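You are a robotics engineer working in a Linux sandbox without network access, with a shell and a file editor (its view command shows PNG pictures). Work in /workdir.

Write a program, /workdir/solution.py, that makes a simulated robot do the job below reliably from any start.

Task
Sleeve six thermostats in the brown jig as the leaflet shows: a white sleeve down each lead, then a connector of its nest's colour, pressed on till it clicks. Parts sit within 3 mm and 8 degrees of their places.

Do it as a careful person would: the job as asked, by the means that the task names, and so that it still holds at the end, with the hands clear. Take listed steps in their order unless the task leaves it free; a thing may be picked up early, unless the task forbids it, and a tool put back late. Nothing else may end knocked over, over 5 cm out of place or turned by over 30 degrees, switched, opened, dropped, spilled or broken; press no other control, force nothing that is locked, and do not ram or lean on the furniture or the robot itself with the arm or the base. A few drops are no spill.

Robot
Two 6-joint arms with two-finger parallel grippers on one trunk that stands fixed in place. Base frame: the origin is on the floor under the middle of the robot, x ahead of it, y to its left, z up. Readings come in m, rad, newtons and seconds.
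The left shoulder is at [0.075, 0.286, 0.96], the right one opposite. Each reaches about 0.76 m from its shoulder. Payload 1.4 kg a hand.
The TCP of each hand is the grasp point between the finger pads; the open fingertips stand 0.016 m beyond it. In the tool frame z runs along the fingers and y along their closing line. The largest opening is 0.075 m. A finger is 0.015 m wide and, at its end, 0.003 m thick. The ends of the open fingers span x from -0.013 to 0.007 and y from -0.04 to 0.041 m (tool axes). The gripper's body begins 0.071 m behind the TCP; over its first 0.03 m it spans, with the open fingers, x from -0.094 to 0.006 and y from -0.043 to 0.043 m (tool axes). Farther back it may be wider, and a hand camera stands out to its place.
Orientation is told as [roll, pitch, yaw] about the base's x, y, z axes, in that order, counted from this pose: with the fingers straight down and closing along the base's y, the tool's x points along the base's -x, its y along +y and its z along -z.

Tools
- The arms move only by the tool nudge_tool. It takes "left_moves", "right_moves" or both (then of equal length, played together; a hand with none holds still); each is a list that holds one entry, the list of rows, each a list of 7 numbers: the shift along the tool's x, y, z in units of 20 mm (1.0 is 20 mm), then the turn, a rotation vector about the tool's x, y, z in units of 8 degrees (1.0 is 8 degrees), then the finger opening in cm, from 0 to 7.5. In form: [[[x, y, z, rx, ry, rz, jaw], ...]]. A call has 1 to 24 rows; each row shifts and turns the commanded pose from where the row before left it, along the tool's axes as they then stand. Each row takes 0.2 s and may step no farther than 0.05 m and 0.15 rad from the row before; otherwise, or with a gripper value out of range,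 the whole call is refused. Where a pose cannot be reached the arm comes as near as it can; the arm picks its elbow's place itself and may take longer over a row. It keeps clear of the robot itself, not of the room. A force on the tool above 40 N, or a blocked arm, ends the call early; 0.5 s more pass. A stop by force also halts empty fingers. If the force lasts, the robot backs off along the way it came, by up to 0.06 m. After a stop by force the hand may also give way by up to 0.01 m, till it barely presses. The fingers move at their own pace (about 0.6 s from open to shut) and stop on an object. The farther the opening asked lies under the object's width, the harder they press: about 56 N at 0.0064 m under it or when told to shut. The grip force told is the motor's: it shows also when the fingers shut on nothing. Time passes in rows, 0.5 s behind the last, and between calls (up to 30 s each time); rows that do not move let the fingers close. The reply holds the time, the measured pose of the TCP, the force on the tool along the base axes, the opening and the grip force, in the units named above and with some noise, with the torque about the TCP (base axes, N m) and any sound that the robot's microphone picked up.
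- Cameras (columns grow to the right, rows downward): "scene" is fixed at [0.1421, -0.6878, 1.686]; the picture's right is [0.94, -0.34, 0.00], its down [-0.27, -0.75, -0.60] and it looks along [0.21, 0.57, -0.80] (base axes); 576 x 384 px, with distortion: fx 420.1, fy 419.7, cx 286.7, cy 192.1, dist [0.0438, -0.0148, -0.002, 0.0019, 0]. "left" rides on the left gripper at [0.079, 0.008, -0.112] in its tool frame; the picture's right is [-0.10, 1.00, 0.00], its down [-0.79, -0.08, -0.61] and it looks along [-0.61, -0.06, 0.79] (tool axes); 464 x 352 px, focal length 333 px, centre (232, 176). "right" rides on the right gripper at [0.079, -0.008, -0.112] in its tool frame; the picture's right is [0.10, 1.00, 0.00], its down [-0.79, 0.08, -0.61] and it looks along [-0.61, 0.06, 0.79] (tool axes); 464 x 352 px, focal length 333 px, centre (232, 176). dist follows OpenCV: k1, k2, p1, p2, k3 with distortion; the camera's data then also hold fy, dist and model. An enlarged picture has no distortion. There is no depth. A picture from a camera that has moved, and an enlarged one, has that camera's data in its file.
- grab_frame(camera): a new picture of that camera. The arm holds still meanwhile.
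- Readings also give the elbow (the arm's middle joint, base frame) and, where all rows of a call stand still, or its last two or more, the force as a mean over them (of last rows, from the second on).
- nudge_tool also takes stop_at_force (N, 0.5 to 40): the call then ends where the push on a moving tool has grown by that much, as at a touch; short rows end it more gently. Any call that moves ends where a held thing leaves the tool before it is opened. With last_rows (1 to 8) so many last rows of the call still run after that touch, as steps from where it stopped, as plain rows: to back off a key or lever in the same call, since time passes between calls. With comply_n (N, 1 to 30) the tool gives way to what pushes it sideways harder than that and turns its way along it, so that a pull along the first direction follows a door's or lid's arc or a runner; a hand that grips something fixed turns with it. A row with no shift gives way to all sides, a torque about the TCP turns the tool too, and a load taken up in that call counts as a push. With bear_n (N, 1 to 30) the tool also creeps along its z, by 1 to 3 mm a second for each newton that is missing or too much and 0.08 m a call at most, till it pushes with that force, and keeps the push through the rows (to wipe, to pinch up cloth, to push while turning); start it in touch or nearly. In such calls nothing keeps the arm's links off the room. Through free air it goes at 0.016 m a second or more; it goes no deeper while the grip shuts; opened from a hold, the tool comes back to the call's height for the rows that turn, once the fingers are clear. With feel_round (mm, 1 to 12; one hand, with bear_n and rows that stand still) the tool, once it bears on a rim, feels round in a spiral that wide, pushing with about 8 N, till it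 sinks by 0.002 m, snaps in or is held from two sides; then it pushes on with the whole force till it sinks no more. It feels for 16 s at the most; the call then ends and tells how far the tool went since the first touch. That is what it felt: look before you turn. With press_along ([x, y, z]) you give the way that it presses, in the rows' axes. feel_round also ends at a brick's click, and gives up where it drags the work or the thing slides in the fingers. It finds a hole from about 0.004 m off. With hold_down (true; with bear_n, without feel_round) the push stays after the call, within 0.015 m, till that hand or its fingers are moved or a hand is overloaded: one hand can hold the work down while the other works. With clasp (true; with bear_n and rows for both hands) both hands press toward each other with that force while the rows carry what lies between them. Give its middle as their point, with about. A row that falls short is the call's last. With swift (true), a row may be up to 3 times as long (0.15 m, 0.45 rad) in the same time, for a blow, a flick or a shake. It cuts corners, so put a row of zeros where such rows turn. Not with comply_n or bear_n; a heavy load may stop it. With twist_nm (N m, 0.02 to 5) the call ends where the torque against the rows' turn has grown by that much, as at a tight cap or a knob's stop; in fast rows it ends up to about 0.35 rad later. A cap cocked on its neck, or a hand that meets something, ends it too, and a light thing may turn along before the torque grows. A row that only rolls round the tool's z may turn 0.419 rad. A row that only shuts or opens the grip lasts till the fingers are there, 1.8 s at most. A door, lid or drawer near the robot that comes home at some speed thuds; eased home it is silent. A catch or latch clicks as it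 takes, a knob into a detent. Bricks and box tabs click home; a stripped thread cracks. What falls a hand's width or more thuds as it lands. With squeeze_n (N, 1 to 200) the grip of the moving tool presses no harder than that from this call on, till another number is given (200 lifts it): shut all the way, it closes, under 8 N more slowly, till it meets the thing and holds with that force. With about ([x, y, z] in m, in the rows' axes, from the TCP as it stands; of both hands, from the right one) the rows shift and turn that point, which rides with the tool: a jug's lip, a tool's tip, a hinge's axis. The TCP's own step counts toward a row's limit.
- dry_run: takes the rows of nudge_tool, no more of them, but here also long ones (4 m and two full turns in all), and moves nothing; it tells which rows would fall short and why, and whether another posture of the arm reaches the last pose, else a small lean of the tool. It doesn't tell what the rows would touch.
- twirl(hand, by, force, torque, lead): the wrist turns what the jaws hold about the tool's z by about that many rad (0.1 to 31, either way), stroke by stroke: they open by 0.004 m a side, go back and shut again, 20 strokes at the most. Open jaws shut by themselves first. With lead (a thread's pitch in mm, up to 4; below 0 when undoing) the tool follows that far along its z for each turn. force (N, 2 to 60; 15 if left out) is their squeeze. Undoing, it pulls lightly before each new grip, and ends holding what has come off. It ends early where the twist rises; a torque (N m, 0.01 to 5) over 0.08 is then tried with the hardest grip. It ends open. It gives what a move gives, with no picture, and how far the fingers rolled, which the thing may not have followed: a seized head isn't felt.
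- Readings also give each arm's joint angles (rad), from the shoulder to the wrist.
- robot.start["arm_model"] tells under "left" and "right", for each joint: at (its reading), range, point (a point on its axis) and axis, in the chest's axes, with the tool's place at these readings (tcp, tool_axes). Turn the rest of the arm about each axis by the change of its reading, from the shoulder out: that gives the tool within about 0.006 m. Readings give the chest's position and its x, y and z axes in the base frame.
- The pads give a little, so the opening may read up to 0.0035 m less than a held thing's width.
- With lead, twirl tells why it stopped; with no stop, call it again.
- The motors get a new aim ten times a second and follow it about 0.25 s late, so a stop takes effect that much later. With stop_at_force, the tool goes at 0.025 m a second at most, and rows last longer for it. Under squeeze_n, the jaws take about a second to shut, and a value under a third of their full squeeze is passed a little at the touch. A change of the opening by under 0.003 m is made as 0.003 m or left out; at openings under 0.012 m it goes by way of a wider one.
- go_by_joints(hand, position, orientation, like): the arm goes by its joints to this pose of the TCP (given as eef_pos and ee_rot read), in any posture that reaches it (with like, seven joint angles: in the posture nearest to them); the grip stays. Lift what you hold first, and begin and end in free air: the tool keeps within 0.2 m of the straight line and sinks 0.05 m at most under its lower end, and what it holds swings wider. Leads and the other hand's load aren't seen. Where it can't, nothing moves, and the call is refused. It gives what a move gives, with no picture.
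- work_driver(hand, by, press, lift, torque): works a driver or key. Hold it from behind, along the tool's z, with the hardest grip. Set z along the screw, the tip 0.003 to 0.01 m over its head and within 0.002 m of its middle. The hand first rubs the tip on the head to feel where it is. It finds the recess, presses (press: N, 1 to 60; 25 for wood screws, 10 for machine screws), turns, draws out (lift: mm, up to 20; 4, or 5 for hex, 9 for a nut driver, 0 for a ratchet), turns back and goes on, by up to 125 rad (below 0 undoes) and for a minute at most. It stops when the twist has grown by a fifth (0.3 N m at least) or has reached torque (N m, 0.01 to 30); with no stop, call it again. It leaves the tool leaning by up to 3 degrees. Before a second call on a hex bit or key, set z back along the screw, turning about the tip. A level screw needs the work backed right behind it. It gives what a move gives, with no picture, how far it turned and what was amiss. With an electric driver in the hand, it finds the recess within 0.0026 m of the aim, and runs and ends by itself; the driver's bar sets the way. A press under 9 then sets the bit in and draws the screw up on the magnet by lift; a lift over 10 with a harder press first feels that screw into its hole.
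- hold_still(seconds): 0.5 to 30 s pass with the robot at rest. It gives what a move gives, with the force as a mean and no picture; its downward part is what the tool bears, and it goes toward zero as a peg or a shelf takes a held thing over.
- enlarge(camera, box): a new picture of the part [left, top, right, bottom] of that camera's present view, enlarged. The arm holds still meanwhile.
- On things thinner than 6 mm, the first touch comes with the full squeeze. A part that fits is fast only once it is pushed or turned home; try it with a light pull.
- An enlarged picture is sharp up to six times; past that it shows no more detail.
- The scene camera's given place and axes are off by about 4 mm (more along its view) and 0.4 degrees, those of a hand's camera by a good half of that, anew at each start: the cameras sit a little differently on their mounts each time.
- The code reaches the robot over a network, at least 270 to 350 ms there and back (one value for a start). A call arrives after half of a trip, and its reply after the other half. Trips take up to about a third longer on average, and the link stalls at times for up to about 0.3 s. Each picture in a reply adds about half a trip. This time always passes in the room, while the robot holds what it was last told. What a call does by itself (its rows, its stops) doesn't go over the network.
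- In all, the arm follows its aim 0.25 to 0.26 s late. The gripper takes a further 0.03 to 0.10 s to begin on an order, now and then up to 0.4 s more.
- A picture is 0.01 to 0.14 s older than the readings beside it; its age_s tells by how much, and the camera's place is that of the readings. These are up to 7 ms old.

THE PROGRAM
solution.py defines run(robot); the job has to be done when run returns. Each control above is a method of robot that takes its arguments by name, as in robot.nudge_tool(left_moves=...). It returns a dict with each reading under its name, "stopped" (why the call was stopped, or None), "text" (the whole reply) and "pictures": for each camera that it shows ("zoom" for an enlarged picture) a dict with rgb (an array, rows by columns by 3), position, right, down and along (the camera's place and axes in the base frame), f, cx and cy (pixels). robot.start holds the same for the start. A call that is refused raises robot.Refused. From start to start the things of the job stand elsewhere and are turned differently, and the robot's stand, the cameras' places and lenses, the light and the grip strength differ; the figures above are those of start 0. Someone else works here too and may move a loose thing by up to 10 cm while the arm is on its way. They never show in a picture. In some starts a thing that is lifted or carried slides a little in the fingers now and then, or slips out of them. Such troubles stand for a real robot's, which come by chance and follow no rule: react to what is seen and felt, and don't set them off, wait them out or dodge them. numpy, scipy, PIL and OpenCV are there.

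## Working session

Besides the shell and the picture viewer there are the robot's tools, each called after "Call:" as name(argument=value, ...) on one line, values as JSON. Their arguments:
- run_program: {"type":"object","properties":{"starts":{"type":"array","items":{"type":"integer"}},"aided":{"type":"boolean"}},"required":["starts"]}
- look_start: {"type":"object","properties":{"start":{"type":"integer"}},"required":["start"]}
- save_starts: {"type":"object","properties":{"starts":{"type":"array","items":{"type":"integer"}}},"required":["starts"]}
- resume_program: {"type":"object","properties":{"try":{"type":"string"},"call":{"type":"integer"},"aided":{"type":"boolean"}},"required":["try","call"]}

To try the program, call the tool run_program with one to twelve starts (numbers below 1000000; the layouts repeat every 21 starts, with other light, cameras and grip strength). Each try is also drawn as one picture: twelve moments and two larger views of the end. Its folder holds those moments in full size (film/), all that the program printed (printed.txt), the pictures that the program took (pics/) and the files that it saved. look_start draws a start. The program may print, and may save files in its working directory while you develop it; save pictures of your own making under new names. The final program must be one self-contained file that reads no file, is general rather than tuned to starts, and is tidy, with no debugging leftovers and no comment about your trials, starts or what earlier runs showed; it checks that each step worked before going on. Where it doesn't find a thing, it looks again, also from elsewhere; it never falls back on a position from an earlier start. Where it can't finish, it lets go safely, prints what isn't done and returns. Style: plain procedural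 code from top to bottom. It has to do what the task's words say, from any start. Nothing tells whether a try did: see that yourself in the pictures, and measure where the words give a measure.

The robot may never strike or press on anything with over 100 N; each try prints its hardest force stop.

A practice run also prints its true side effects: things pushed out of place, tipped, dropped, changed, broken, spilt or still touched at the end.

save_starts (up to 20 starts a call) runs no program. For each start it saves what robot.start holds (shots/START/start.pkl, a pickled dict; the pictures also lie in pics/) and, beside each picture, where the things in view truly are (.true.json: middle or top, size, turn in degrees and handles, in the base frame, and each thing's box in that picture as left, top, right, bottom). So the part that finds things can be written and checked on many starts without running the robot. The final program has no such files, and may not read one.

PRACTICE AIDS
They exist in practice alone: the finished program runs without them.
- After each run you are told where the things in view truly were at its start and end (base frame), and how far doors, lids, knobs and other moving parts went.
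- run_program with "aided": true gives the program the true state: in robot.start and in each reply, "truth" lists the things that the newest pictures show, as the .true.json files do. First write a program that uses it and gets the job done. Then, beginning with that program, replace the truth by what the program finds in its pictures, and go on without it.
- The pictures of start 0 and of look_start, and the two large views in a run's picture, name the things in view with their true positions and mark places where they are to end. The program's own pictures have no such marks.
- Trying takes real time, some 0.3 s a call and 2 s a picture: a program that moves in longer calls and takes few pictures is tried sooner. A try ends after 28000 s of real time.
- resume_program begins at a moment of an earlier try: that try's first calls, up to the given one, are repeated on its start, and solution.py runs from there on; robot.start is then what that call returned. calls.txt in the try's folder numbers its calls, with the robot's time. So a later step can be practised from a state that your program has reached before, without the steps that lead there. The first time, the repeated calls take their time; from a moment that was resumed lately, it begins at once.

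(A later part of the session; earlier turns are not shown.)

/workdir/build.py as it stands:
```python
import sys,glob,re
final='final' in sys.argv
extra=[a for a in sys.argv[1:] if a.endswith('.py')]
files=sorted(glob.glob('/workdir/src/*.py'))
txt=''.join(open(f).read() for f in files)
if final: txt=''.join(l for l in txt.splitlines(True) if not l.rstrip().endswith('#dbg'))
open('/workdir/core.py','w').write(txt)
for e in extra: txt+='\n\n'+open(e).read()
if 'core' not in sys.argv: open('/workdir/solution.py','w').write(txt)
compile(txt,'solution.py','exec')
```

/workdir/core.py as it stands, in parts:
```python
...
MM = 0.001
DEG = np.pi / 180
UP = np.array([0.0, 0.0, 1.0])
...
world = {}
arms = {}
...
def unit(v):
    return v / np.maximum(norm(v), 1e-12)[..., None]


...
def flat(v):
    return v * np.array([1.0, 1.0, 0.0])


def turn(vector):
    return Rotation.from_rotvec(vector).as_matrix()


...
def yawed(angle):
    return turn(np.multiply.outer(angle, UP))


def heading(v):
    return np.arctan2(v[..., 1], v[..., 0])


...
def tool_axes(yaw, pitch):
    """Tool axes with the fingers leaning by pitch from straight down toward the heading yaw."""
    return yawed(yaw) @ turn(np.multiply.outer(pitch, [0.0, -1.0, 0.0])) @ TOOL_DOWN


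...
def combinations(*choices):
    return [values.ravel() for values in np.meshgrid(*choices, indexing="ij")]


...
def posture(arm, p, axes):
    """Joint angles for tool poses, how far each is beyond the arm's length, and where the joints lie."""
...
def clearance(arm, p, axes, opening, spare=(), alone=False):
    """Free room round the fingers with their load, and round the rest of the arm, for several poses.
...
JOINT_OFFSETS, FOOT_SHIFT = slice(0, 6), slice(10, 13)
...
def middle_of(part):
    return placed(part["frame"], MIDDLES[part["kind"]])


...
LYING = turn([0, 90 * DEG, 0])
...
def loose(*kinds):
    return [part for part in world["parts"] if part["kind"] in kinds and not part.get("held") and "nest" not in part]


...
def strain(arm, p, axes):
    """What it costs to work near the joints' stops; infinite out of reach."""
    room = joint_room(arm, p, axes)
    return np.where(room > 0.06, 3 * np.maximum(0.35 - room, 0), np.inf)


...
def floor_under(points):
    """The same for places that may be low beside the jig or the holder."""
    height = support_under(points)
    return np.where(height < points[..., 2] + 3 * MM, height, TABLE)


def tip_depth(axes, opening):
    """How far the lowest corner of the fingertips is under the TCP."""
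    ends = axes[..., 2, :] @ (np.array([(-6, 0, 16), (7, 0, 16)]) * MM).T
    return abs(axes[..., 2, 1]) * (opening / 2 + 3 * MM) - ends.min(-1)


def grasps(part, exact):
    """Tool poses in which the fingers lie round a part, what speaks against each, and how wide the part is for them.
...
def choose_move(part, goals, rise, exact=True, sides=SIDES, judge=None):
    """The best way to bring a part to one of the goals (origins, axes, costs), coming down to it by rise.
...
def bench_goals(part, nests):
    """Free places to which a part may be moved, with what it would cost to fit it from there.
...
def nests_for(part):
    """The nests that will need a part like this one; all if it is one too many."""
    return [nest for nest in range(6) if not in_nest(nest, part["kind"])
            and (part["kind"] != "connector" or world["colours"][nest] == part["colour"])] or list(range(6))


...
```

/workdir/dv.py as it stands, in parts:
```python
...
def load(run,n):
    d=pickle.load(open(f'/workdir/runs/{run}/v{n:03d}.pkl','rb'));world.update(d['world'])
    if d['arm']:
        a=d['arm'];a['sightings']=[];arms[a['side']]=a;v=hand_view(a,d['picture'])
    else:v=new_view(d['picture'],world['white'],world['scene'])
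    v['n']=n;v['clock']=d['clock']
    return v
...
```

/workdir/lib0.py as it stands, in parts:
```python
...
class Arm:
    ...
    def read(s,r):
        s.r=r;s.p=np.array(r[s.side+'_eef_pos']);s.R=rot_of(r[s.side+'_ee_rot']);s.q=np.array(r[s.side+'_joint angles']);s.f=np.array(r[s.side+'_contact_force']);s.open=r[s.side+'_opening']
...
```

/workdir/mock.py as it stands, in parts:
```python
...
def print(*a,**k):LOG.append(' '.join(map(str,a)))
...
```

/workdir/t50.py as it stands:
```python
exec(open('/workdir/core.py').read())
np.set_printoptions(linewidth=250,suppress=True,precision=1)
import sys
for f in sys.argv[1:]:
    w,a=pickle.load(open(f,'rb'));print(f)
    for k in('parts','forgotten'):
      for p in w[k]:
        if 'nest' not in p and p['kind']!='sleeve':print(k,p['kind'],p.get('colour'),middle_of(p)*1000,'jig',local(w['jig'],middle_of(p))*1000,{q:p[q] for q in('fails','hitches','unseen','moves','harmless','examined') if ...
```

View /workdir/runs/052_start6307/film.png

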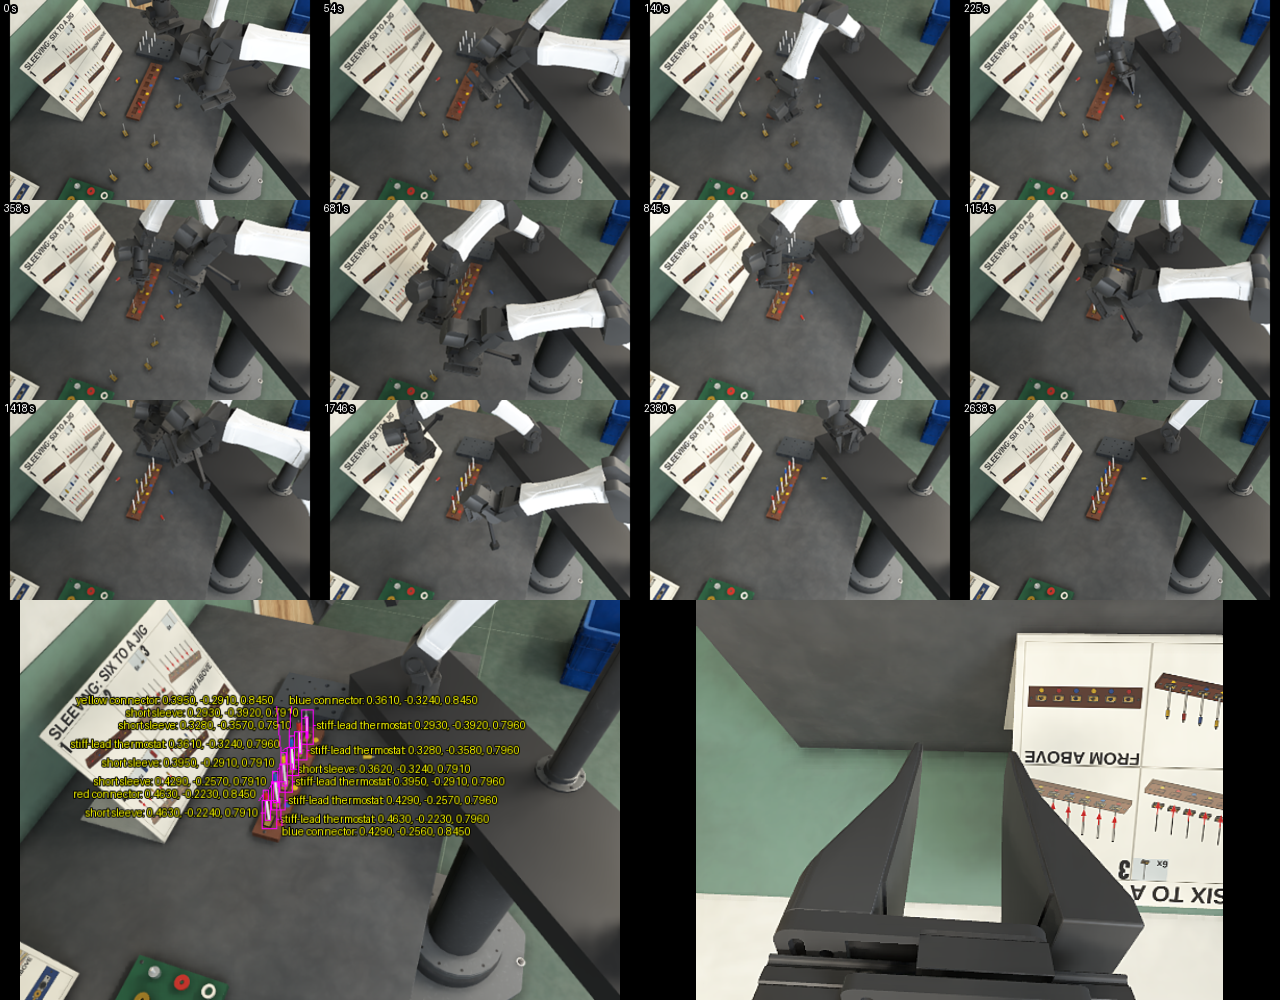

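```bash
cd /workdir && sed -n 775,903p runs/052_start6307/log.txt | grep -vE "lower|press|over|lead|foot|end " | cut -c1-200 | tail -60; ls runs/052_start6307/*.pkl | tail -5; cat dv.py
```

```text
1973.0   size 3.64 0.98
1973.0   line up 307 [2.52 2.92 1.16] 0.95
1976.2   either [308] connector [0.96 0.92] [1.05 0.92]
1976.2   size 3.92 0.99
1976.2   line up 308 [-0.88 -0.32  0.71] 0.96
1985.4   touch [-5.5   2.45 17.2 ]
1996.0   either [310] connector [0.9  0.87] [1.05 0.88]
1996.0 examined connector blue [ 258.93 -107.79  744.5 ] 30.4 0.0 0.9
1996.0 TAKE connector blue right cost 0.54 pitch -30.0 grip [-12.86   0.    22.  ] 20.0
2005.7   either [311] connector [0.92 0.91] [1.07 0.92]
2005.7   size 4.84 0.95
2005.7   line up 311 [ 0.12 -0.13  1.83] 0.92
2014.7   touch [ 0.09 -0.11  2.82]
2019.4 shut connector 7.7
2021.8   held 312 [-0.57  0.19  0.03] 0.97
2021.8 FIT connector 3 0.1 59.84
2040.6       sleeved [-1.93  0.77] [-1.84  0.89]
2040.6       sleeved [-1.93  0.76] [-1.86  0.5 ]
2046.7       sleeved [-0.89  0.79] [-1.03  0.55]
2063.1       sleeved [-1.36  0.75] [-1.18  0.58]
2066.1    TEXT nudge_tool ['heard: snap']
2073.8   unloaded early 2.05
2082.1   verify connector 322 [0.03 0.06 0.36] 0.0 0.89 True
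2082.1 VERIFIED connector 3 [np.True_]
2097.3   either [324] connector [0.93 0.94] [0.93 1.09]
2097.3 examined connector yellow [ 136.82 -539.72  744.5 ] -58.24 -0.0 0.94
2112.4   either [328] connector [0.92 0.96] [0.92 1.08]
2112.4 examined connector yellow [ 136.21 -542.79  744.5 ] -58.47 -0.0 0.96
2112.4 TAKE connector yellow right cost 4.42 pitch -0.0 grip [12.  4. 13.] 37.0
2122.6   either [331] connector [0.89 0.87] [1.04 0.87]
2122.6   size -0.16 0.89
2122.6   line up 331 [-1.15 -0.06  0.52] 0.89
2142.4   touch [1.54 1.11 4.34]
2147.2 shut connector 25.6
2149.6   held 332 [ 0.8  -0.06 -0.4 ] 0.96
2149.6 ASIDE connector [ 250.39 -113.76  747.5 ]
2160.5    TEXT nudge_tool ['heard: thud', 'stopped in row 12 (right hand): the held thing left the tool; the commanded pose is now the measured one']
2163.7 STOPPED right stopped in row 12 (right hand): the held thing left the tool; the commanded pose is now the measured one [1.6 0.4 0.3]
2163.7 TROUBLE: a part slipped out of the right hand
A step failed: a part slipped out of the right hand
2163.7 LOST connector [ 291.62 -182.45  894.88]
2166.3 SEARCH connector
2180.4   either [344] connector [0.83 0.82] [0.97 0.82]
2180.4 examined connector yellow [ 184.09 -288.55  744.5 ] 153.55 0.0 0.83
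2180.4 SEARCH connector
2326.4 SEARCH connector
2464.2 SEARCH connector
2610.3   verify connector 448 [-0.26  0.38  0.57] 0.0 0.88 True
2610.3 VERIFIED connector 0 [np.True_]
2613.9   verify connector 450 [-0.32  0.5   0.7 ] 0.0 0.89 True
2613.9 VERIFIED connector 1 [np.True_]
2617.7   verify connector 452 [-0.17  0.26  0.34] 0.0 0.84 True
2617.7 VERIFIED connector 2 [np.True_]
2621.2   verify connector 454 [-0.29  0.44  0.5 ] 0.0 0.88 True
2621.2 VERIFIED connector 3 [np.True_]
2624.6   verify connector 456 [-0.16  0.46  0.78] 0.0 0.96 True
2624.6 VERIFIED connector 4 [np.True_]
2628.3   verify sleeve 458 0.88 0.57
2628.3 VERIFIED sleeve 5 [np.True_]
Not done: nest 6: connector missing
runs/052_start6307/v454.pkl
runs/052_start6307/v455.pkl
runs/052_start6307/v456.pkl
runs/052_start6307/v457.pkl
runs/052_start6307/v458.pkl
exec(open('/workdir/core.py').read())
from PIL import Image,ImageDraw
np.set_printoptions(linewidth=250,suppress=True,precision=2)
def load(run,n):
    d=pickle.load(open(f'/workdir/runs/{run}/v{n:03d}.pkl','rb'));world.update(d['world'])
    if d['arm']:
        a=d['arm'];a['sightings']=[];arms[a['side']]=a;v=hand_view(a,d['picture'])
    else:v=new_view(d['picture'],world['white'],world['scene'])
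    v['n']=n;v['clock']=d['clock']
    return v
def draw(v,pts=(),lines=(),scale=2,flip=False,gain=1.0,text=None):
    im=Image.fromarray(np.clip(v['rgb']*gain,0,255).astype(np.uint8));im=im.resize((int(im.width*scale),int(im.height*scale)),Image.BICUBIC);d=ImageDraw.Draw(im)
    for P,c in pts:
        P=np.asarray(P);px=project(v,P) if P.shape[-1]==3 else P
        for u,w in (px.reshape(-1,2)+0.5)*scale-0.5:d.ellipse([u-1.2,w-1.2,u+1.2,w+1.2],fill=c)
    for P,c in lines:
        P=np.asarray(P);px=project(v,P) if P.shape[-1]==3 else P
        d.line([tuple(q) for q in (px+0.5)*scale-0.5],fill=c)
    if flip:im=im.rotate(180)
    ImageDraw.Draw(im).text((3,3),str(text if text is not None else v.get('n','')),fill=(255,255,0))
    return im
def sheet(ims,cols=2,out='/workdir/pics/a.png'):
    w=max(i.width for i in ims);h=max(i.height for i in ims);W=Image.new('RGB',(w*min(cols,len(ims)),h*-(-len(ims)//cols)))
    for k,i in enumerate(ims):W.paste(i,(k%cols*w,k//cols*h))
    W.save(out)
```

```bash
cd /workdir && python3 build.py core && python3 t50.py runs/052_start6307/end.pkl; cat src/65_plan.py
```

```text
runs/052_start6307/end.pkl
parts thermostat yellow [653.1  24.  747. ] jig [-35.1 437.4  -7. ] {}
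parts connector yellow [ 184.1 -288.6  744.5] jig [-146.  -115.2   -9.5] {'fails': 7, 'unseen': 0, 'examined': 'right'}
forgotten connector yellow [ 291.6 -182.5  750. ] jig [-144.9   35.9   -4. ] {'fails': 2, 'hitches': 1, 'unseen': 0, 'harmless': True, 'examined': None}


# ---------------------------------------------------------------- choosing poses

# Where a hand's camera sits in the tool's frame, and how far from the tool's z its picture begins.
CAMERA_PLACE, PICTURE_RIM = np.array([0.079, 0, -0.112]), 10 * DEG
WATCHING_JAW = 0.05
# How much wider than a part the fingers may open for it, with the cost of that, by whether the part stands.
SLACKS = {True: ((20 * MM, 0), (14 * MM, 1)), False: ((11 * MM, 0), (5 * MM, 0.7))}


def pitch_of(axes):
    return np.arctan2(-axes[..., 2, 0], -axes[..., 2, 2])


def strain(arm, p, axes):
    """What it costs to work near the joints' stops; infinite out of reach."""
    room = joint_room(arm, p, axes)
    return np.where(room > 0.06, 3 * np.maximum(0.35 - room, 0), np.inf)


def blocked(eyes, spots, balls):
    """For each camera place (rows) and spot (columns), whether one of some balls comes between them."""
    spots = np.reshape(spots, (-1, 1, 3))
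    ways, offsets = np.reshape(eyes, (-1, 1, 1, 3)) - spots, balls[:, :3] - spots
    nearest = np.clip(dot(offsets, ways) / dot(ways, ways), 0, 1)[..., None] * ways
    return (norm(offsets - nearest) - balls[:, 3]).min(-1) < 0.5 * MM


def hidden(eyes, spots, spare):
    """The same for the things on the bench."""
    spots = np.reshape(spots, (-1, 1, 3))
    ways = np.reshape(eyes, (-1, 1, 1, 3)) - spots
    return room_gap(spots + np.linspace(0, 1, 50)[4:, None] ** 2 * ways, spare).min(-1) < 1.5 * MM


def out_of_sight(eyes, part):
    return hidden(eyes, middle_of(part) + 1.5 * MM * UP, [part])[:, 0]


def balls_of(arm, pose, opening):
    middles, radii = arm_balls(arm, pose[0][None], pose[1][None])
    fingers = finger_balls(opening)
    return np.vstack([np.c_[middles[0], radii], np.c_[placed(pose, fingers[:, :3]), fingers[:, 3]]])


def viewpoints(arm, target, elevations, distances, sideways=(0,)):
    """Tool poses that have the target in the free half of the camera's picture, with the ways they look."""
    yaw, elevation, distance, aside = combinations(np.arange(0, 360, 15) * DEG, np.array(elevations) * DEG, distances, sideways)
    axes = tool_axes(yaw, 66 * DEG - elevation)
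    sight = dot(axes @ arm["mount"][1], unit(np.array([0, -0.25, 1]) + np.outer(aside, (1, 0, 0)))[:, None])
    p = target - distance[:, None] * sight - axes @ arm["mount"][0]
    first = posture(arm, *tool_pose(arm))[0]
    cost = strain(arm, p, axes) + 0.25 * norm(posture(arm, p, axes)[0] - first) + abs(aside)
    return p, axes, sight, distance, cost


def likeness(sights, others):
    """How nearly each line of sight repeats one of some others: 0 from 35 degrees apart on, 1 if it is the same."""
    return sum(ramp(sights @ other, np.cos(35 * DEG), 1) for other in others)


def view_for(arm, target, spare=(), unlike=(), margin=0.015, elevation=70 * DEG):
    """A pose above all things from which the camera sees a place well, with its cost; None if there is none."""
    p, axes, sight, distance, cost = viewpoints(arm, target, (30, 40, 50, 60, 70), (0.24, 0.28, 0.33, 0.39, 0.46, 0.55), (0, 0.3, -0.3))
    cost = cost + 6 * distance + 4 * abs(np.sin(elevation) + sight[:, 2]) + 3.6 * likeness(sight, unlike)
    cost[lowest_point(arm, p, axes) < CRUISE - 0.025 + margin] = np.inf
    some = np.argsort(cost)[:min(200, np.isfinite(cost).sum())]
    if len(some):
        some = some[np.minimum(*clearance(arm, p[some], axes[some], 0.075, alone=True)) > margin]
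    if not len(some):
        return None
    spots = target + np.array([(0, 0, 0), (9, 9, 0), (9, -9, 0), (-9, 9, 0), (-9, -9, 0)]) * MM
    ends = [end for part in spare if part and part["kind"] == "connector" for end in placed(part["frame"], np.outer((0, 0, 24), MM * UP))]
    spots, eyes = np.vstack([spots] + ends), target - distance[some, None] * sight[some]
    total = cost[some] + 0.6 * hidden(eyes, spots, spare).sum(1) + 0.6 * in_line(eyes, target, spare)
    best = some[total.argmin()]
    return total.min(), (p[best], axes[best])


def watch_poses(arm, part, nest, pose, unlike=()):
    """Poses, each with its cost, from which the other hand sees this one fit a part from this pose on; the best first."""
    kind = part["kind"]
    watcher, target = other_arm(arm), work_spots(kind, nest).mean(0)
    drop, elevation, elevations = dict(thermostat=(0.015, 42, (30, 40, 50, 60)), sleeve=(0.09, 28, (5, 12, 20, 30, 40, 50)),
                                       connector=(0.05, 14, (5, 12, 20, 30, 40)))[kind]
    p, axes, sight, distance, cost = viewpoints(watcher, target, elevations, (0.2, 0.25, 0.3, 0.36, 0.43, 0.51, 0.6), (0, 0.35, -0.35))
    cost = cost + 3 * distance + 4 * abs(sight[:, 2] + np.sin(elevation * DEG)) + 3 * likeness(sight, unlike)
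    some = np.flatnonzero(np.isfinite(cost))
    cost[some] += watching_cost(target - distance[some, None] * sight[some], arm, part, nest, pose)
    order = np.argsort(cost)[:np.isfinite(cost).sum()]
    for first in range(0, len(order), 100):
        some = order[first:first + 100]
        gaps = [arms_gap(watcher, p[some], axes[some], WATCHING_JAW, arm, (pose[0] + rise * UP, pose[1])) - 0.012
                for rise in (-drop, 0, 0.06)]
        gaps += clearance(watcher, p[some], axes[some], WATCHING_JAW, alone=True)
        for i in some[np.min(gaps, 0) > 0.015]:
            yield cost[i], (p[i], axes[i])


def in_line(eyes, tip, spare):
    """For each camera place, whether another upright part stands so nearly in line with a lead that it could be taken for it."""
    offsets = np.array([flat(part["frame"][0] - tip) for part in world["parts"]
                        if stands(part) and not part.get("held") and not any(part is other for other in spare)]).reshape(-1, 3)
    return (abs(unit(np.cross(UP, tip - np.reshape(eyes, (-1, 3)))) @ offsets[norm(offsets) < 0.12].T) < 10 * MM).any(1)


def work_spots(kind, nest):
    """What a camera has to see while a part is fitted."""
    if kind == "thermostat":
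        return placed(nest_frame(nest), block((-10, 10), (-5, 5), (20,)))
    return lead_tip(nest) + np.outer((10, -5, -25), MM * UP)


def before_the_paper(eyes, nest):
    """For each camera place, how much of a sleeve that comes down over a nest has the white leaflet behind it (0 to 1)."""
    spots = lead_tip(nest) + np.array([0, 12, 28])[:, None, None] * MM * UP
    beyond = spots + unit(spots - np.reshape(eyes, (-1, 1, 1, 3))) * np.arange(0.02, 0.7, 0.02)[:, None]
    return ((box_gap(beyond, *world["screens"][-1]) < 5 * MM) & (beyond[..., 2] > TABLE - 0.02)).any(2).mean(1)


def own_sight_cost(arm, part, nest, pose):
    """How ill the holding hand's own camera sees the lead."""
    if part["kind"] == "thermostat":
        return 0
    eye, spots, spare = camera_pose(arm, pose)[0], work_spots(part["kind"], nest), [part] + in_nest(nest)
    return (4 * hidden(eye, spots, spare).any() + 3 * in_line(eye, spots[0], spare)[0]
            + 3 * (part["kind"] == "sleeve") * before_the_paper(eye, nest)[0])


def watching_cost(eyes, arm, part, nest, pose):
    """How ill cameras at these places tell what the holding hand's own camera cannot; infinite if they do not see the work."""
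    kind, eyes = part["kind"], np.reshape(eyes, (-1, 3))
    spots, spare = work_spots(kind, nest), [part] + in_nest(nest)
    own, hand = camera_pose(arm, pose)[0], balls_of(arm, pose, WIDTHS[kind])
    apart = abs(np.cross(unit(flat(spots[0] - eyes)), unit(flat(spots[0] - own)))[:, 2])
    blind, cost = (hidden(eyes, spots, spare) | blocked(eyes, spots, hand)).any(1) | (apart < 0.45), 5 * (1 - apart)
    if kind != "thermostat":
        blind |= in_line(eyes, spots[0], spare)
    if kind == "sleeve":
        cost += 3 * before_the_paper(eyes, nest)
    if kind == "connector":
        rim = lead_tip(nest) + 14 * MM * UP + np.outer((-1, 1), CONNECTOR_RADIUS * unit(flat(pose[1][:, 2])))
        blind |= blocked(eyes + 25 * MM * UP, rim, hand).any(1)
    return np.where(blind, np.inf, cost)


def stands(part):
    return part["frame"][1][2, 2] > 0.7


def shows_colour(part):
    """Whether a part is known by its colour; the others are known by a pale streak."""
    return part["kind"] == "connector" or part["kind"] == "thermostat" and stands(part)


def support_under(points):
    """Height of what things at these places lie on."""
    height = TABLE
    for frame, low, high in world["supports"]:
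        inside = local(frame, points)[..., :2]
        height = np.where(np.all((inside > low[:2]) & (inside < high[:2]), -1), frame[0][2], height)
    return height


def floor_under(points):
    """The same for places that may be low beside the jig or the holder."""
    height = support_under(points)
    return np.where(height < points[..., 2] + 3 * MM, height, TABLE)


def tip_depth(axes, opening):
    """How far the lowest corner of the fingertips is under the TCP."""
    ends = axes[..., 2, :] @ (np.array([(-6, 0, 16), (7, 0, 16)]) * MM).T
    return abs(axes[..., 2, 1]) * (opening / 2 + 3 * MM) - ends.min(-1)


def grasps(part, exact):
    """Tool poses in which the fingers lie round a part, what speaks against each, and how wide the part is for them.

    exact asks for those in which the part can be fitted; the others only do to move it about.
    """
    foot, axis, kind = part["frame"][0], part["frame"][1][:, 2], part["kind"]
    if stands(part):
        heights = dict(thermostat=(35, 47, 60, 75, 86), sleeve=(55, 46, 38), connector=(17,))[kind]
        height, yaw, pitch = combinations(np.array(heights) * MM, np.arange(0, 360, 10) * DEG, np.arange(-20, 86, 7.5) * DEG)
        axes = turn(np.cross(UP, axis)) @ tool_axes(yaw, pitch)
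        p, width = foot + height[:, None] * axis, np.full(len(height), WIDTHS[kind])
        # A sleeve that is gripped low can jam in its hole.
        off_best = 120 * (height[0] - height) + 3 * (height < 40 * MM) if kind == "sleeve" else 25 * (height - height[0])
        cost = off_best + 1.5 * abs(pitch - 22 * DEG)
    else:
        any_how, across = kind == "connector" and not exact, unit(np.cross(UP, axis))
        places = dict(thermostat=(35, 23, 45, 55, 72), sleeve=(33, 27, 21), connector=(15.5, 12) + (6, 19) * any_how)[kind]
        # Fingers that come down off centre roll a connector away from a wall.
        place, way, pitch, lean, aside = combinations(np.array(places) * MM, (0, np.pi), np.arange(-45, 61, 7.5) * DEG,
                                                      np.array((0, 12, -12) + (24, -24) * (not exact)) * DEG,
                                                      np.array((0,) + (2, -2, 4.5, -4.5) * any_how) * MM)
        cost = 100 * abs(place - place[0]) * (kind != "thermostat") + abs(pitch + 15 * DEG) + 20 * lean ** 2 + 700 * abs(aside)
        spot, width = foot + np.outer(place, axis) + np.outer(aside, across), np.full(len(cost), WIDTHS[kind])
        axes = turn(lean[:, None] * unit(flat(axis))) @ tool_axes(heading(axis) + way, pitch)
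        if any_how:
            aside, way, pitch = combinations(np.arange(-4, 5, 2) * MM, (np.pi / 2, -np.pi / 2), np.arange(-30, 41, 10) * DEG)
            spot = np.vstack([spot, foot + CONNECTOR_LENGTH / 2 * axis + np.outer(aside, across)])
            axes = np.vstack([axes, tool_axes(heading(axis) + way, pitch)])
            cost, width = np.r_[cost, 2.5 + 200 * abs(aside) + abs(pitch)], np.r_[width, np.full(len(aside), CONNECTOR_LENGTH)]
        p = spot - 13 * MM * axes[..., 2]
        floor = floor_under(spot) + 0.5 * MM + tip_depth(axes, width + 5 * MM)
        higher = np.maximum(floor - p[:, 2], -2 * MM / abs(axes[:, 2, 2]))
        # Leaning fingers rise along themselves, so that the part stays midway between them.
        upward = unit(UP - axes[:, 2, 1:2] * axes[:, :, 1])
        p = p + upward * (higher / upward[:, 2])[:, None]
        cost = cost + np.where(higher < 6 * MM, 400 * np.maximum(higher - 1.5 * MM, 0), np.inf)
        if kind == "thermostat":
            fingers = finger_balls(WIDTHS[kind] + 5 * MM)
            tips = p[:, None] + fingers[:, :3] @ axes.transpose(0, 2, 1)
            cost[np.min([rod_gap(tips, *case) - fingers[:, 3] for case in rods_of(part)[1:]], (0, 2)) < 0] = np.inf
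        if near_a_step(middle_of(part)):
            cost = cost + 2.5 * out_of_sight(p + 5 * MM * UP + axes @ CAMERA_PLACE, part)
    cost = cost + sum(2.5 * ramp(np.sum(axes * tried, (1, 2)), 2.7, 3) for tried in part.get("tried", []))
    if exact:
        eye = p + axes @ CAMERA_PLACE - foot
        elevation = np.arcsin(unit(eye) @ axis)
        # The camera has to see a thermostat's case, and the lead under a sleeve or a connector.
        lowest = -eye - 21 * MM * (kind != "thermostat") * axis
        to_rim = np.arctan2(-dot(lowest, axes[..., 0]), dot(lowest, axes[..., 2])) - PICTURE_RIM
        if kind == "thermostat":
            cost = cost + 1.5 * ramp(-elevation, -34 * DEG, -24 * DEG)
            cost[(to_rim < 5 * DEG) | (elevation < 24 * DEG) | (not stands(part))] = np.inf
        else:
            cost = cost + 1.5 * ramp(-to_rim, -4 * DEG, 0)
            cost[(to_rim < 0.5 * DEG) | (elevation > 58 * DEG) | (dot(foot - p, axes[..., 0]) < 0)] = np.inf
    return p, axes, cost, width


def crowding(arm, p, axes, opening, spare, lifts):
    """What it costs to have the hand near things in this pose and above it; infinite if it is too near."""
    lifts = np.array(lifts) * MM
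    near, far = clearance(arm, p + lifts[:, None] * UP, np.array([axes] * len(lifts)), opening, spare, alone=True)
    if near.min() < 1.2 * MM or far.min() < 4 * MM:
        return np.inf
    return 0.25 * max(5 - near[1:].min() / MM, 0) + 0.12 * max(15 - far.min() / MM, 0)


def goal_strain(arm, grips, goals, rise):
    """What it costs to bring a part down to each goal (columns) with each grip (rows)."""
    p, axes = tool_for(goals, (grips[0][:, None], grips[1][:, None]))
    return goals[2] + strain(arm, p, axes) + strain(arm, p + rise * UP, axes)


def free_grasps(arm, part, p, axes, cost, width):
    """The numbers of the cheapest grasps that have room for the hand, a few hundred at most."""
    order, free = np.argsort(cost)[:np.isfinite(cost).sum()], []
    for first in range(0, len(order), 200):
        for size in np.unique(width) if len(free) < 150 else []:
            some = order[first:first + 200][width[order[first:first + 200]] == size]
            if len(some):
                near, far = clearance(arm, p[some] + 2 * MM * UP, axes[some], size + SLACKS[stands(part)][-1][0], [part], True)
                free += list(some[(near > 1.2 * MM) & (far > 4 * MM)])
    return np.array(free, int)


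def choose_move(part, goals, rise, exact=True, sides=SIDES, judge=None):
    """The best way to bring a part to one of the goals (origins, axes, costs), coming down to it by rise.

    judge(arm, pose, number) may add a cost for coming in to a goal in a pose. Returns the arm, the pose and the opening
    with which it takes the part, how it then has it, and the goal; or None.
    """
    held, options = part.get("held"), []
    if held:
        grips, width = (part["grip"][0][None], part["grip"][1][None]), [arms[held]["width"]]
    else:
        p, axes, cost, width = grasps(part, exact)
        grips = grip_of((p, axes), part)
    for side in [held] if held else sides:
        start, some = np.zeros(1), np.zeros(1, int)
        if not held:
            start = cost + strain(arms[side], p, axes) + strain(arms[side], p + 0.025 * UP, axes)
            if len(goals[2]) < 10:
                start[np.isinf(goal_strain(arms[side], grips, goals, rise).min(1))] = np.inf
            some = free_grasps(arms[side], part, p, axes, start, width)
        if len(some):
            total = start[some, None] + goal_strain(arms[side], (grips[0][some], grips[1][some]), goals, rise)
            options += [(total[i, j], side, some[i], j) for i, j in np.argwhere(np.isfinite(total))]
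    best, takes, misses, checks = (np.inf, None), {}, {}, 0
    for total, side, i, j in sorted(options):
        if total >= best[0] or checks > (250 if best[0] < total + 3 else 1200):
            break
        if misses.get((side, i), 0) > (400 if held else 15):
            continue
        arm, grip = dict(arms[side], load=None), (grips[0][i], grips[1][i])
        if (side, i) not in takes:
            checks += 1
            takes[side, i] = (0, 0) if held else min(
                (crowding(arm, p[i], axes[i], width[i] + slack, [part], (2, 6, 25, 55, 90)) + extra, width[i] + slack)
                for slack, extra in SLACKS[stands(part)])
        total += takes[side, i][0]
        if total < best[0]:
            checks += 1
            there = tool_for((goals[0][j], goals[1][j]), grip)
            total += crowding(arm, *there, max(width[i] + 0.009, 0.016), [part], (2, 6, 30, 60, 90))
            over = (there[0] + (rise - 2 * MM) * UP, there[1])
            total += judge(arms[side], over, j) if judge and total < best[0] else 0
            misses[side, i] = misses.get((side, i), 0) + 1
            if total < best[0]:
                best = (total, dict(arm=arms[side], grip=grip, opening=takes[side, i][1], width=width[i], cost=total, goal=j,
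                                    frame=(goals[0][j], goals[1][j]), over=over, pose=None if held else (p[i], axes[i])))
    return best[1]


def nest_frame(nest):
    """Where a thermostat is to sit: its screw toward the end of the jig that the leaflet shows it facing."""
    return placed(world["jig"], (0, NEST_Y[nest], NEST_FLOOR - JIG_TOP)), world["jig"][1] @ yawed(-90 * DEG)


def lead_tip(nest):
    return nest_frame(nest)[0] + LEAD_TOP * UP


def fitted_frame(kind, nest):
    foot, axes = nest_frame(nest)
    return foot + dict(thermostat=0, sleeve=SLEEVE_FOOT, connector=LEAD_TOP - CONNECTOR_DEPTH)[kind] * UP, axes


def fitting_goals(part, nests, costs=None):
    """The frames in which a part may be let go at these nests, as choose_move takes them; how high it has to come in over
    them; and the nest of each."""
    kind = part["kind"]
    nest, yaw = combinations(nests, [0] if kind == "thermostat" else np.arange(0, 360, 7.5) * DEG)
    feet = np.array([fitted_frame(kind, i)[0] for i in nest])
    if kind == "sleeve":
        feet[:, 2] += 3 * MM if "hole" in part else 50 * MM
    rise = 15 * MM + (0 if kind == "thermostat" else lead_tip(0)[2] - feet[0, 2])
    return (feet, nest_frame(0)[1] @ yawed(yaw), np.zeros(len(nest)) if costs is None else costs[nest]), rise, nest


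def brushing_cost(part, nest, pose):
    """What speaks against fingers that end close by the other leads: the hand's lean is corrected as it goes down."""
    fingers = finger_balls(0.016)
    gap = parts_gap(placed(pose, fingers[:, :3]), [part] + in_nest(nest)) - fingers[:, 3]
    return 3 * ramp(-gap.min(), -15 * MM, -3 * MM)


def plan_fitting(part, nests, costs, failures=(), sides=SIDES):
    """The best way to bring a part to one of these nests so that it can be fitted and watched; None if there is none.

    failures holds the moves that did not work before.
    """
    goals, rise, nest_of = fitting_goals(part, nests, costs)
    judged = []

    def like(arm, pose, nest, move, angle):
        return move["arm"] is arm and move["nest"] == nest and norm(turn_of(pose[1] @ move["over"][1].T)) < angle

    def judge(arm, pose, number):
        nest = nest_of[number]
        known = [move["cost"] for move in judged if like(arm, pose, nest, move, 16 * DEG)]
        if not known:
            known = [next(watch_poses(arm, part, nest, pose), [10])[0] if len(judged) < 40 else 10]
            judged.append(dict(arm=arm, nest=nest, over=pose, cost=known[0]))
        again = sum((move["nest"] == nest) + like(arm, pose, nest, move, 25 * DEG) for move in failures)
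        end = (pose[0] - rise * UP, pose[1])
        pressing = pressing_cost(arm, end, nest) if part["kind"] == "connector" else 0
        return max(known[0] - 3, 0) + own_sight_cost(arm, part, nest, pose) + brushing_cost(part, nest, end) + pressing + again

    move = choose_move(part, goals, rise, True, sides, judge)
    return move and dict(move, nest=nest_of[move["goal"]])


def when_jig_is_full(function, *arguments):
    """What a function gives if all thermostats stand in the jig with their sleeves and connectors."""
    parts = world["parts"]
    world["parts"] = loose("connector") + [dict(kind=kind, frame=fitted_frame(kind, nest), nest=nest)
                                           for nest in range(6) for kind in ("thermostat", "sleeve")]
    try:
        return function(*arguments)
    finally:
        world["parts"] = parts


def onward_cost(part, frames, nests):
    """For level frames on the bench, about what it would cost to fit the part from there."""
    example = dict(part, frame=(frames[0][0], frames[1][0]), tried=[])
    fallen = part["kind"] == "thermostat" and not stands(example)
    p, axes, cost, _ = grasps(example, not fallen)
    if fallen:
        # It can be stood up by a hand that leans toward its case.
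        some = np.flatnonzero((axes[:, :, 2] @ example["frame"][1][:, 2] < -0.55) & (cost < 2))
    else:
        some = np.flatnonzero(cost < (np.inf if stands(example) else 1.2))[::11 if stands(example) else 1]
    grips, cost = grip_of((p[some], axes[some]), example), cost[some]
    p, axes = tool_for(frames, (grips[0][:, None], grips[1][:, None]))
    goals, rise, _ = fitting_goals(part, nests)
    best, each = np.full(len(frames[0]), 12.0), np.arange(len(frames[0]))
    for arm in arms.values():
        total = (cost + (5 if fallen else goal_strain(arm, grips, goals, rise).min(1)))[:, None] + strain(arm, p, axes)
        i = total.argmin(0)
        far = clearance(dict(arm, load=None), p[i, each], axes[i, each], 0.02, [part], True)[1]
        best = np.minimum(best, total[i, each] + 6 * ramp(-far, -0.03, 0))
    return best


def bench_goals(part, nests):
    """Free places to which a part may be moved, with what it would cost to fit it from there.

    A fallen thermostat is stood up, or else laid so that it can be.
    """
    kind, fallen = part["kind"], not stands(dict(frame=part["origin"] if part.get("held") else part["frame"]))
    xs = np.r_[np.arange(-0.22, -0.06, 0.035), 0.07, 0.105]
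    spots = placed(world["jig"], grid(xs, np.arange(-0.16, 0.3, 0.045), TABLE - JIG_TOP)).reshape(-1, 3)
    others = np.array([middle_of(other) for other in world["parts"] if other is not part and not other.get("held")] + [UP])
    room = np.minimum(norm(flat(spots[:, None] - others)).min(1) - 15 * MM,
                      np.min([box_gap(spots + height * UP, *box) for box in world["boxes"] for height in (0.01, 0.06)], 0))
    ways = dict(thermostat=[np.eye(3)] + [FALLEN] * fallen, sleeve=[LYING if fallen else np.eye(3)], connector=[LYING])[kind]
    goals = []
    for way in ways:
        lying = way[2, 2] < 0.5
        needed = 50 * MM if kind == "sleeve" or way is FALLEN else 30 * MM
        i, yaw = combinations(np.flatnonzero(room > needed), np.arange(0, 360, 30) * DEG)
        axes, middle = yawed(yaw) @ way, 0.4 * LEAD_TOP * UP if way is FALLEN else MIDDLES[kind]
        feet = spots[i] + lying * ((LYING_HEIGHTS[kind] + 3 * MM) * UP - axes @ middle)
        if len(i):
            arguments = (part, (feet, axes), nests)
            onward = when_jig_is_full(onward_cost, *arguments) if kind == "connector" else onward_cost(*arguments)
            goals.append((feet, axes, 1.5 * onward + 30 * np.maximum(0.06 - room[i], 0) + norm(spots[i] - middle_of(part))))
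    if not goals:
        raise Trouble("there is no free place on the bench")
    return tuple(map(np.concatenate, zip(*goals)))
```

```bash
cd /workdir && cat > t56.py <<'EOF'
import sys
exec(open('/workdir/dv.py').read())
w,a=pickle.load(open('runs/052_start6307/end.pkl','rb'));world.update(w);arms.update(a)
part=[p for p in loose('connector')][0]
print(middle_of(part),heading(part['frame'][1][:,2])/DEG,part.get('tried'))
for exact in (True,False):
    p,axes,cost,width=grasps(part,exact)
    for side,arm in arms.items():
        st=strain(arm,p,axes)+strain(arm,p+0.025*UP,axes)
        ok=np.isfinite(cost+st)
        print(exact,side,'n',len(p),'finite',np.isfinite(cost).sum(),'reach',ok.sum(),'base',arm['base'],arm['errors'][FOOT_SHIFT])
        if ok.sum():
            i=np.flatnonzero(ok)
            near,far=clearance(arm,p[i]+2*MM*UP,axes[i],0.02,[part],True)
            far2=np.min([clearance(arm,p[i]+h*MM*UP,axes[i],0.02,[part],True)[1] for h in (2,6,25,55,90)],0)
            near2=np.min([clearance(arm,p[i]+h*MM*UP,axes[i],0.02,[part],True)[0] for h in (2,6,25,55,90)],0)
            for k in np.argsort(-far2)[:6]:
                print('   near %.1f far %.1f near2 %.1f far2 %.1f cost %.1f'%(near[k]/MM,far[k]/MM,near2[k]/MM,far2[k]/MM,cost[i[k]]+st[i[k]]),axes[i[k]][:,2],axes[i[k]][:,0],width[i[k]],posture(arm,p[i[k]],axes[i[k]])[0]/DEG)
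print(arms['right']['limits']/DEG)
print(choose_move(part, bench_goals(part, nests_for(part)), 0.02, False))
EOF
python3 t56.py
```

```text
[ 0.18 -0.29  0.74] 153.55401913171272 None
True right n 180 finite 90 reach 10 base [ 0.06 -0.3   0.96] [-0. -0.  0.]
   near -51.4 far -77.6 near2 -70.7 far2 -77.9 cost 2.6 [ 0.03 -0.24 -0.97] [ 0.9  -0.42  0.13] 0.009000000000000001 [  45.27    2.19  157.19   29.69  -10.87 -108.21]
   near -49.6 far -77.6 near2 -70.7 far2 -77.9 cost 2.9 [ 0.03 -0.24 -0.97] [ 0.9  -0.42  0.13] 0.009000000000000001 [  43.52    2.29  157.03   29.41  -11.14 -109.97]
   near -41.6 far -92.7 near2 -69.9 far2 -92.7 cost 3.9 [ 0.37 -0.38 -0.85] [ 0.82 -0.29  0.49] 0.009000000000000001 [ 77.6   24.33 157.32  17.62 -26.19 -74.66]
   near -41.6 far -92.7 near2 -69.9 far2 -92.7 cost 3.5 [ 0.37 -0.38 -0.85] [ 0.82 -0.29  0.49] 0.009000000000000001 [ 79.59  24.52 156.85  18.8  -25.52 -72.58]
   near -32.4 far -92.7 near2 -69.2 far2 -108.5 cost 2.6 [ 0.63 -0.31 -0.71] [ 0.63 -0.31  0.71] 0.009000000000000001 [102.81  46.38 153.71  12.23 -33.2  -40.87]
   near -42.0 far -108.6 near2 -70.7 far2 -108.6 cost 3.9 [ 0.47 -0.42 -0.78] [ 0.77 -0.24  0.6 ] 0.009000000000000001 [ 87.31  34.78 153.88  18.4  -29.39 -63.11]
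True left n 180 finite 90 reach 0 base [0.06 0.3  0.96] [-0.03 -0.   -0.  ]
False right n 3080 finite 2760 reach 1217 base [ 0.06 -0.3   0.96] [-0. -0.  0.]
   near 2.5 far -4.3 near2 2.5 far2 -4.3 cost 3.9 [-0.22 -0.45 -0.87] [-0.39 -0.78  0.5 ] 0.026000000000000002 [ 35.96  33.35 125.42  48.32 -13.39 -24.35]
   near 2.2 far -5.2 near2 2.2 far2 -5.2 cost 3.5 [-0.22 -0.45 -0.87] [-0.39 -0.78  0.5 ] 0.026000000000000002 [ 35.72  33.17 125.88  48.   -13.5  -24.57]
   near 1.3 far -6.1 near2 1.3 far2 -6.1 cost 3.1 [-0.22 -0.45 -0.87] [-0.39 -0.78  0.5 ] 0.026000000000000002 [ 35.48  32.98 126.34  47.67 -13.61 -24.8 ]
   near 1.8 far -6.3 near2 1.8 far2 -6.3 cost 8.4 [-0.51 -0.17 -0.84] [-0.76  0.55  0.35] 0.009000000000000001 [  6.31  35.59 118.34  57.96  -6.26  39.39]
   near 0.4 far -7.0 near2 0.4 far2 -7.0 cost 3.5 [-0.22 -0.45 -0.87] [-0.39 -0.78  0.5 ] 0.026000000000000002 [ 35.23  32.8  126.79  47.35 -13.72 -25.02]
   near 1.8 far -7.4 near2 1.7 far2 -7.4 cost 6.7 [-0.51 -0.17 -0.84] [-0.76  0.55  0.35] 0.009000000000000001 [  5.82  35.43 118.7   57.71  -6.52  38.97]
False left n 3080 finite 2760 reach 285 base [0.06 0.3  0.96] [-0.03 -0.   -0.  ]
   near -18.8 far -28.4 near2 -18.8 far2 -28.4 cost 4.5 [-0.29 -0.58 -0.77] [ 0.34  0.69 -0.64] 0.026000000000000002 [-72.63  66.04  45.08  37.68 -26.43  36.32]
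   near -19.7 far -29.3 near2 -19.7 far2 -29.3 cost 4.2 [-0.29 -0.58 -0.77] [ 0.34  0.69 -0.64] 0.026000000000000002 [-72.78  66.44  44.28  38.02 -26.35  36.18]
   near -20.6 far -30.2 near2 -20.6 far2 -30.2 cost 3.8 [-0.29 -0.58 -0.77] [ 0.34  0.69 -0.64] 0.026000000000000002 [-72.92  66.85  43.46  38.37 -26.27  36.04]
   near -21.4 far -31.1 near2 -21.4 far2 -31.1 cost 4.3 [-0.29 -0.58 -0.77] [ 0.34  0.69 -0.64] 0.026000000000000002 [-73.07  67.27  42.62  38.72 -26.2   35.9 ]
   near -22.3 far -32.0 near2 -22.3 far2 -32.0 cost 4.8 [-0.29 -0.58 -0.77] [ 0.34  0.69 -0.64] 0.026000000000000002 [-73.22  67.7   41.77  39.09 -26.12  35.76]
   near -1.1 far -58.0 near2 -1.1 far2 -58.0 cost 9.9 [-0.06 -0.42 -0.91] [-0.91  0.39 -0.12] 0.009000000000000001 [-71.91  73.29  28.56  55.45 -10.94 -49.26]
[[-148.    173.  ]
 [ -88.02  117.98]
 [ -11.76  161.24]
 [ -74.22  101.78]
 [ -80.     80.  ]
 [-118.    118.  ]]
None
```

```bash
cd /workdir && cat > t57.py <<'EOF'
import sys
exec(open('/workdir/dv.py').read())
w,a=pickle.load(open('runs/052_start6304/end.pkl','rb'));world.update(w);arms.update(a)
for q in arms.values(): q['errors']=q['errors']*0
def extra(part,skews,ends):
    foot,axis=part['frame'][0],part['frame'][1][:,2]
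    place,way,pitch,lean,skew=combinations(np.array((12,))*MM,(0,np.pi),np.arange(-45,61,7.5)*DEG,np.array((0,12,-12,24,-24))*DEG,np.array(skews)*DEG)
    spot=foot+np.outer(place,axis)
    along=yawed(skew)@unit(flat(axis))
    axes=turn(lean[:,None]*along)@tool_axes(heading(axis)+way+skew,pitch);width=np.full(len(place),9*MM)
    p=spot-13*MM*axes[...,2]
    floor=floor_under(spot)+0.5*MM+tip_depth(axes,width+5*MM)
    higher=np.maximum(floor-p[:,2],-2*MM/abs(axes[:,2,2]))
    upward=unit(UP-axes[:,2,1:2]*axes[:,:,1]);p=p+upward*(higher/upward[:,2])[:,None]
    return p,axes,np.where(higher<6*MM,0,np.inf),width
def feasible(part,G):
    p,axes,cost,width=G
    for arm in arms.values():
        i=np.flatnonzero(np.isfinite(cost+strain(arm,p,axes)+strain(arm,p+0.025*UP,axes)))
        for h in (2,90,25,55):
            if len(i):
                near,far=clearance(arm,p[i]+h*MM*UP,axes[i],0.025,[part],True);i=i[(near>1.2*MM)&(far>4*MM)]
        if len(i):return True
    return False
for x in (0.15,0.17,0.185,0.2,0.22):
    row=[]
    for y in (-0.4,-0.29,-0.2,-0.1,0.0):
        n=[0,0,0]
        for yaw in range(0,180,30):
            R=yawed(yaw*DEG)@LYING;part=dict(kind='connector',colour='red',frame=(np.array([x,y,0.7445])-0.013*R[:,2],R))
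            a_=feasible(part,grasps(part,False));b_=a_ or feasible(part,extra(part,(20,-20),0));c_=b_ or feasible(part,extra(part,(40,-40),0))
            n=[n[0]+a_,n[1]+b_,n[2]+c_]
        row.append(''.join(map(str,n)))
    print(x,row,flush=True)
EOF
time python3 t57.py
```

```text
0.15 ['000', '000', '000', '000', '000']
0.17 ['111', '000', '000', '000', '000']
0.185 ['666', '666', '666', '666', '666']
0.2 ['666', '666', '666', '666', '666']
0.22 ['666', '666', '666', '666', '666']
real	2m0.919s
user	1m54.263s
sys	0m7.511s
```

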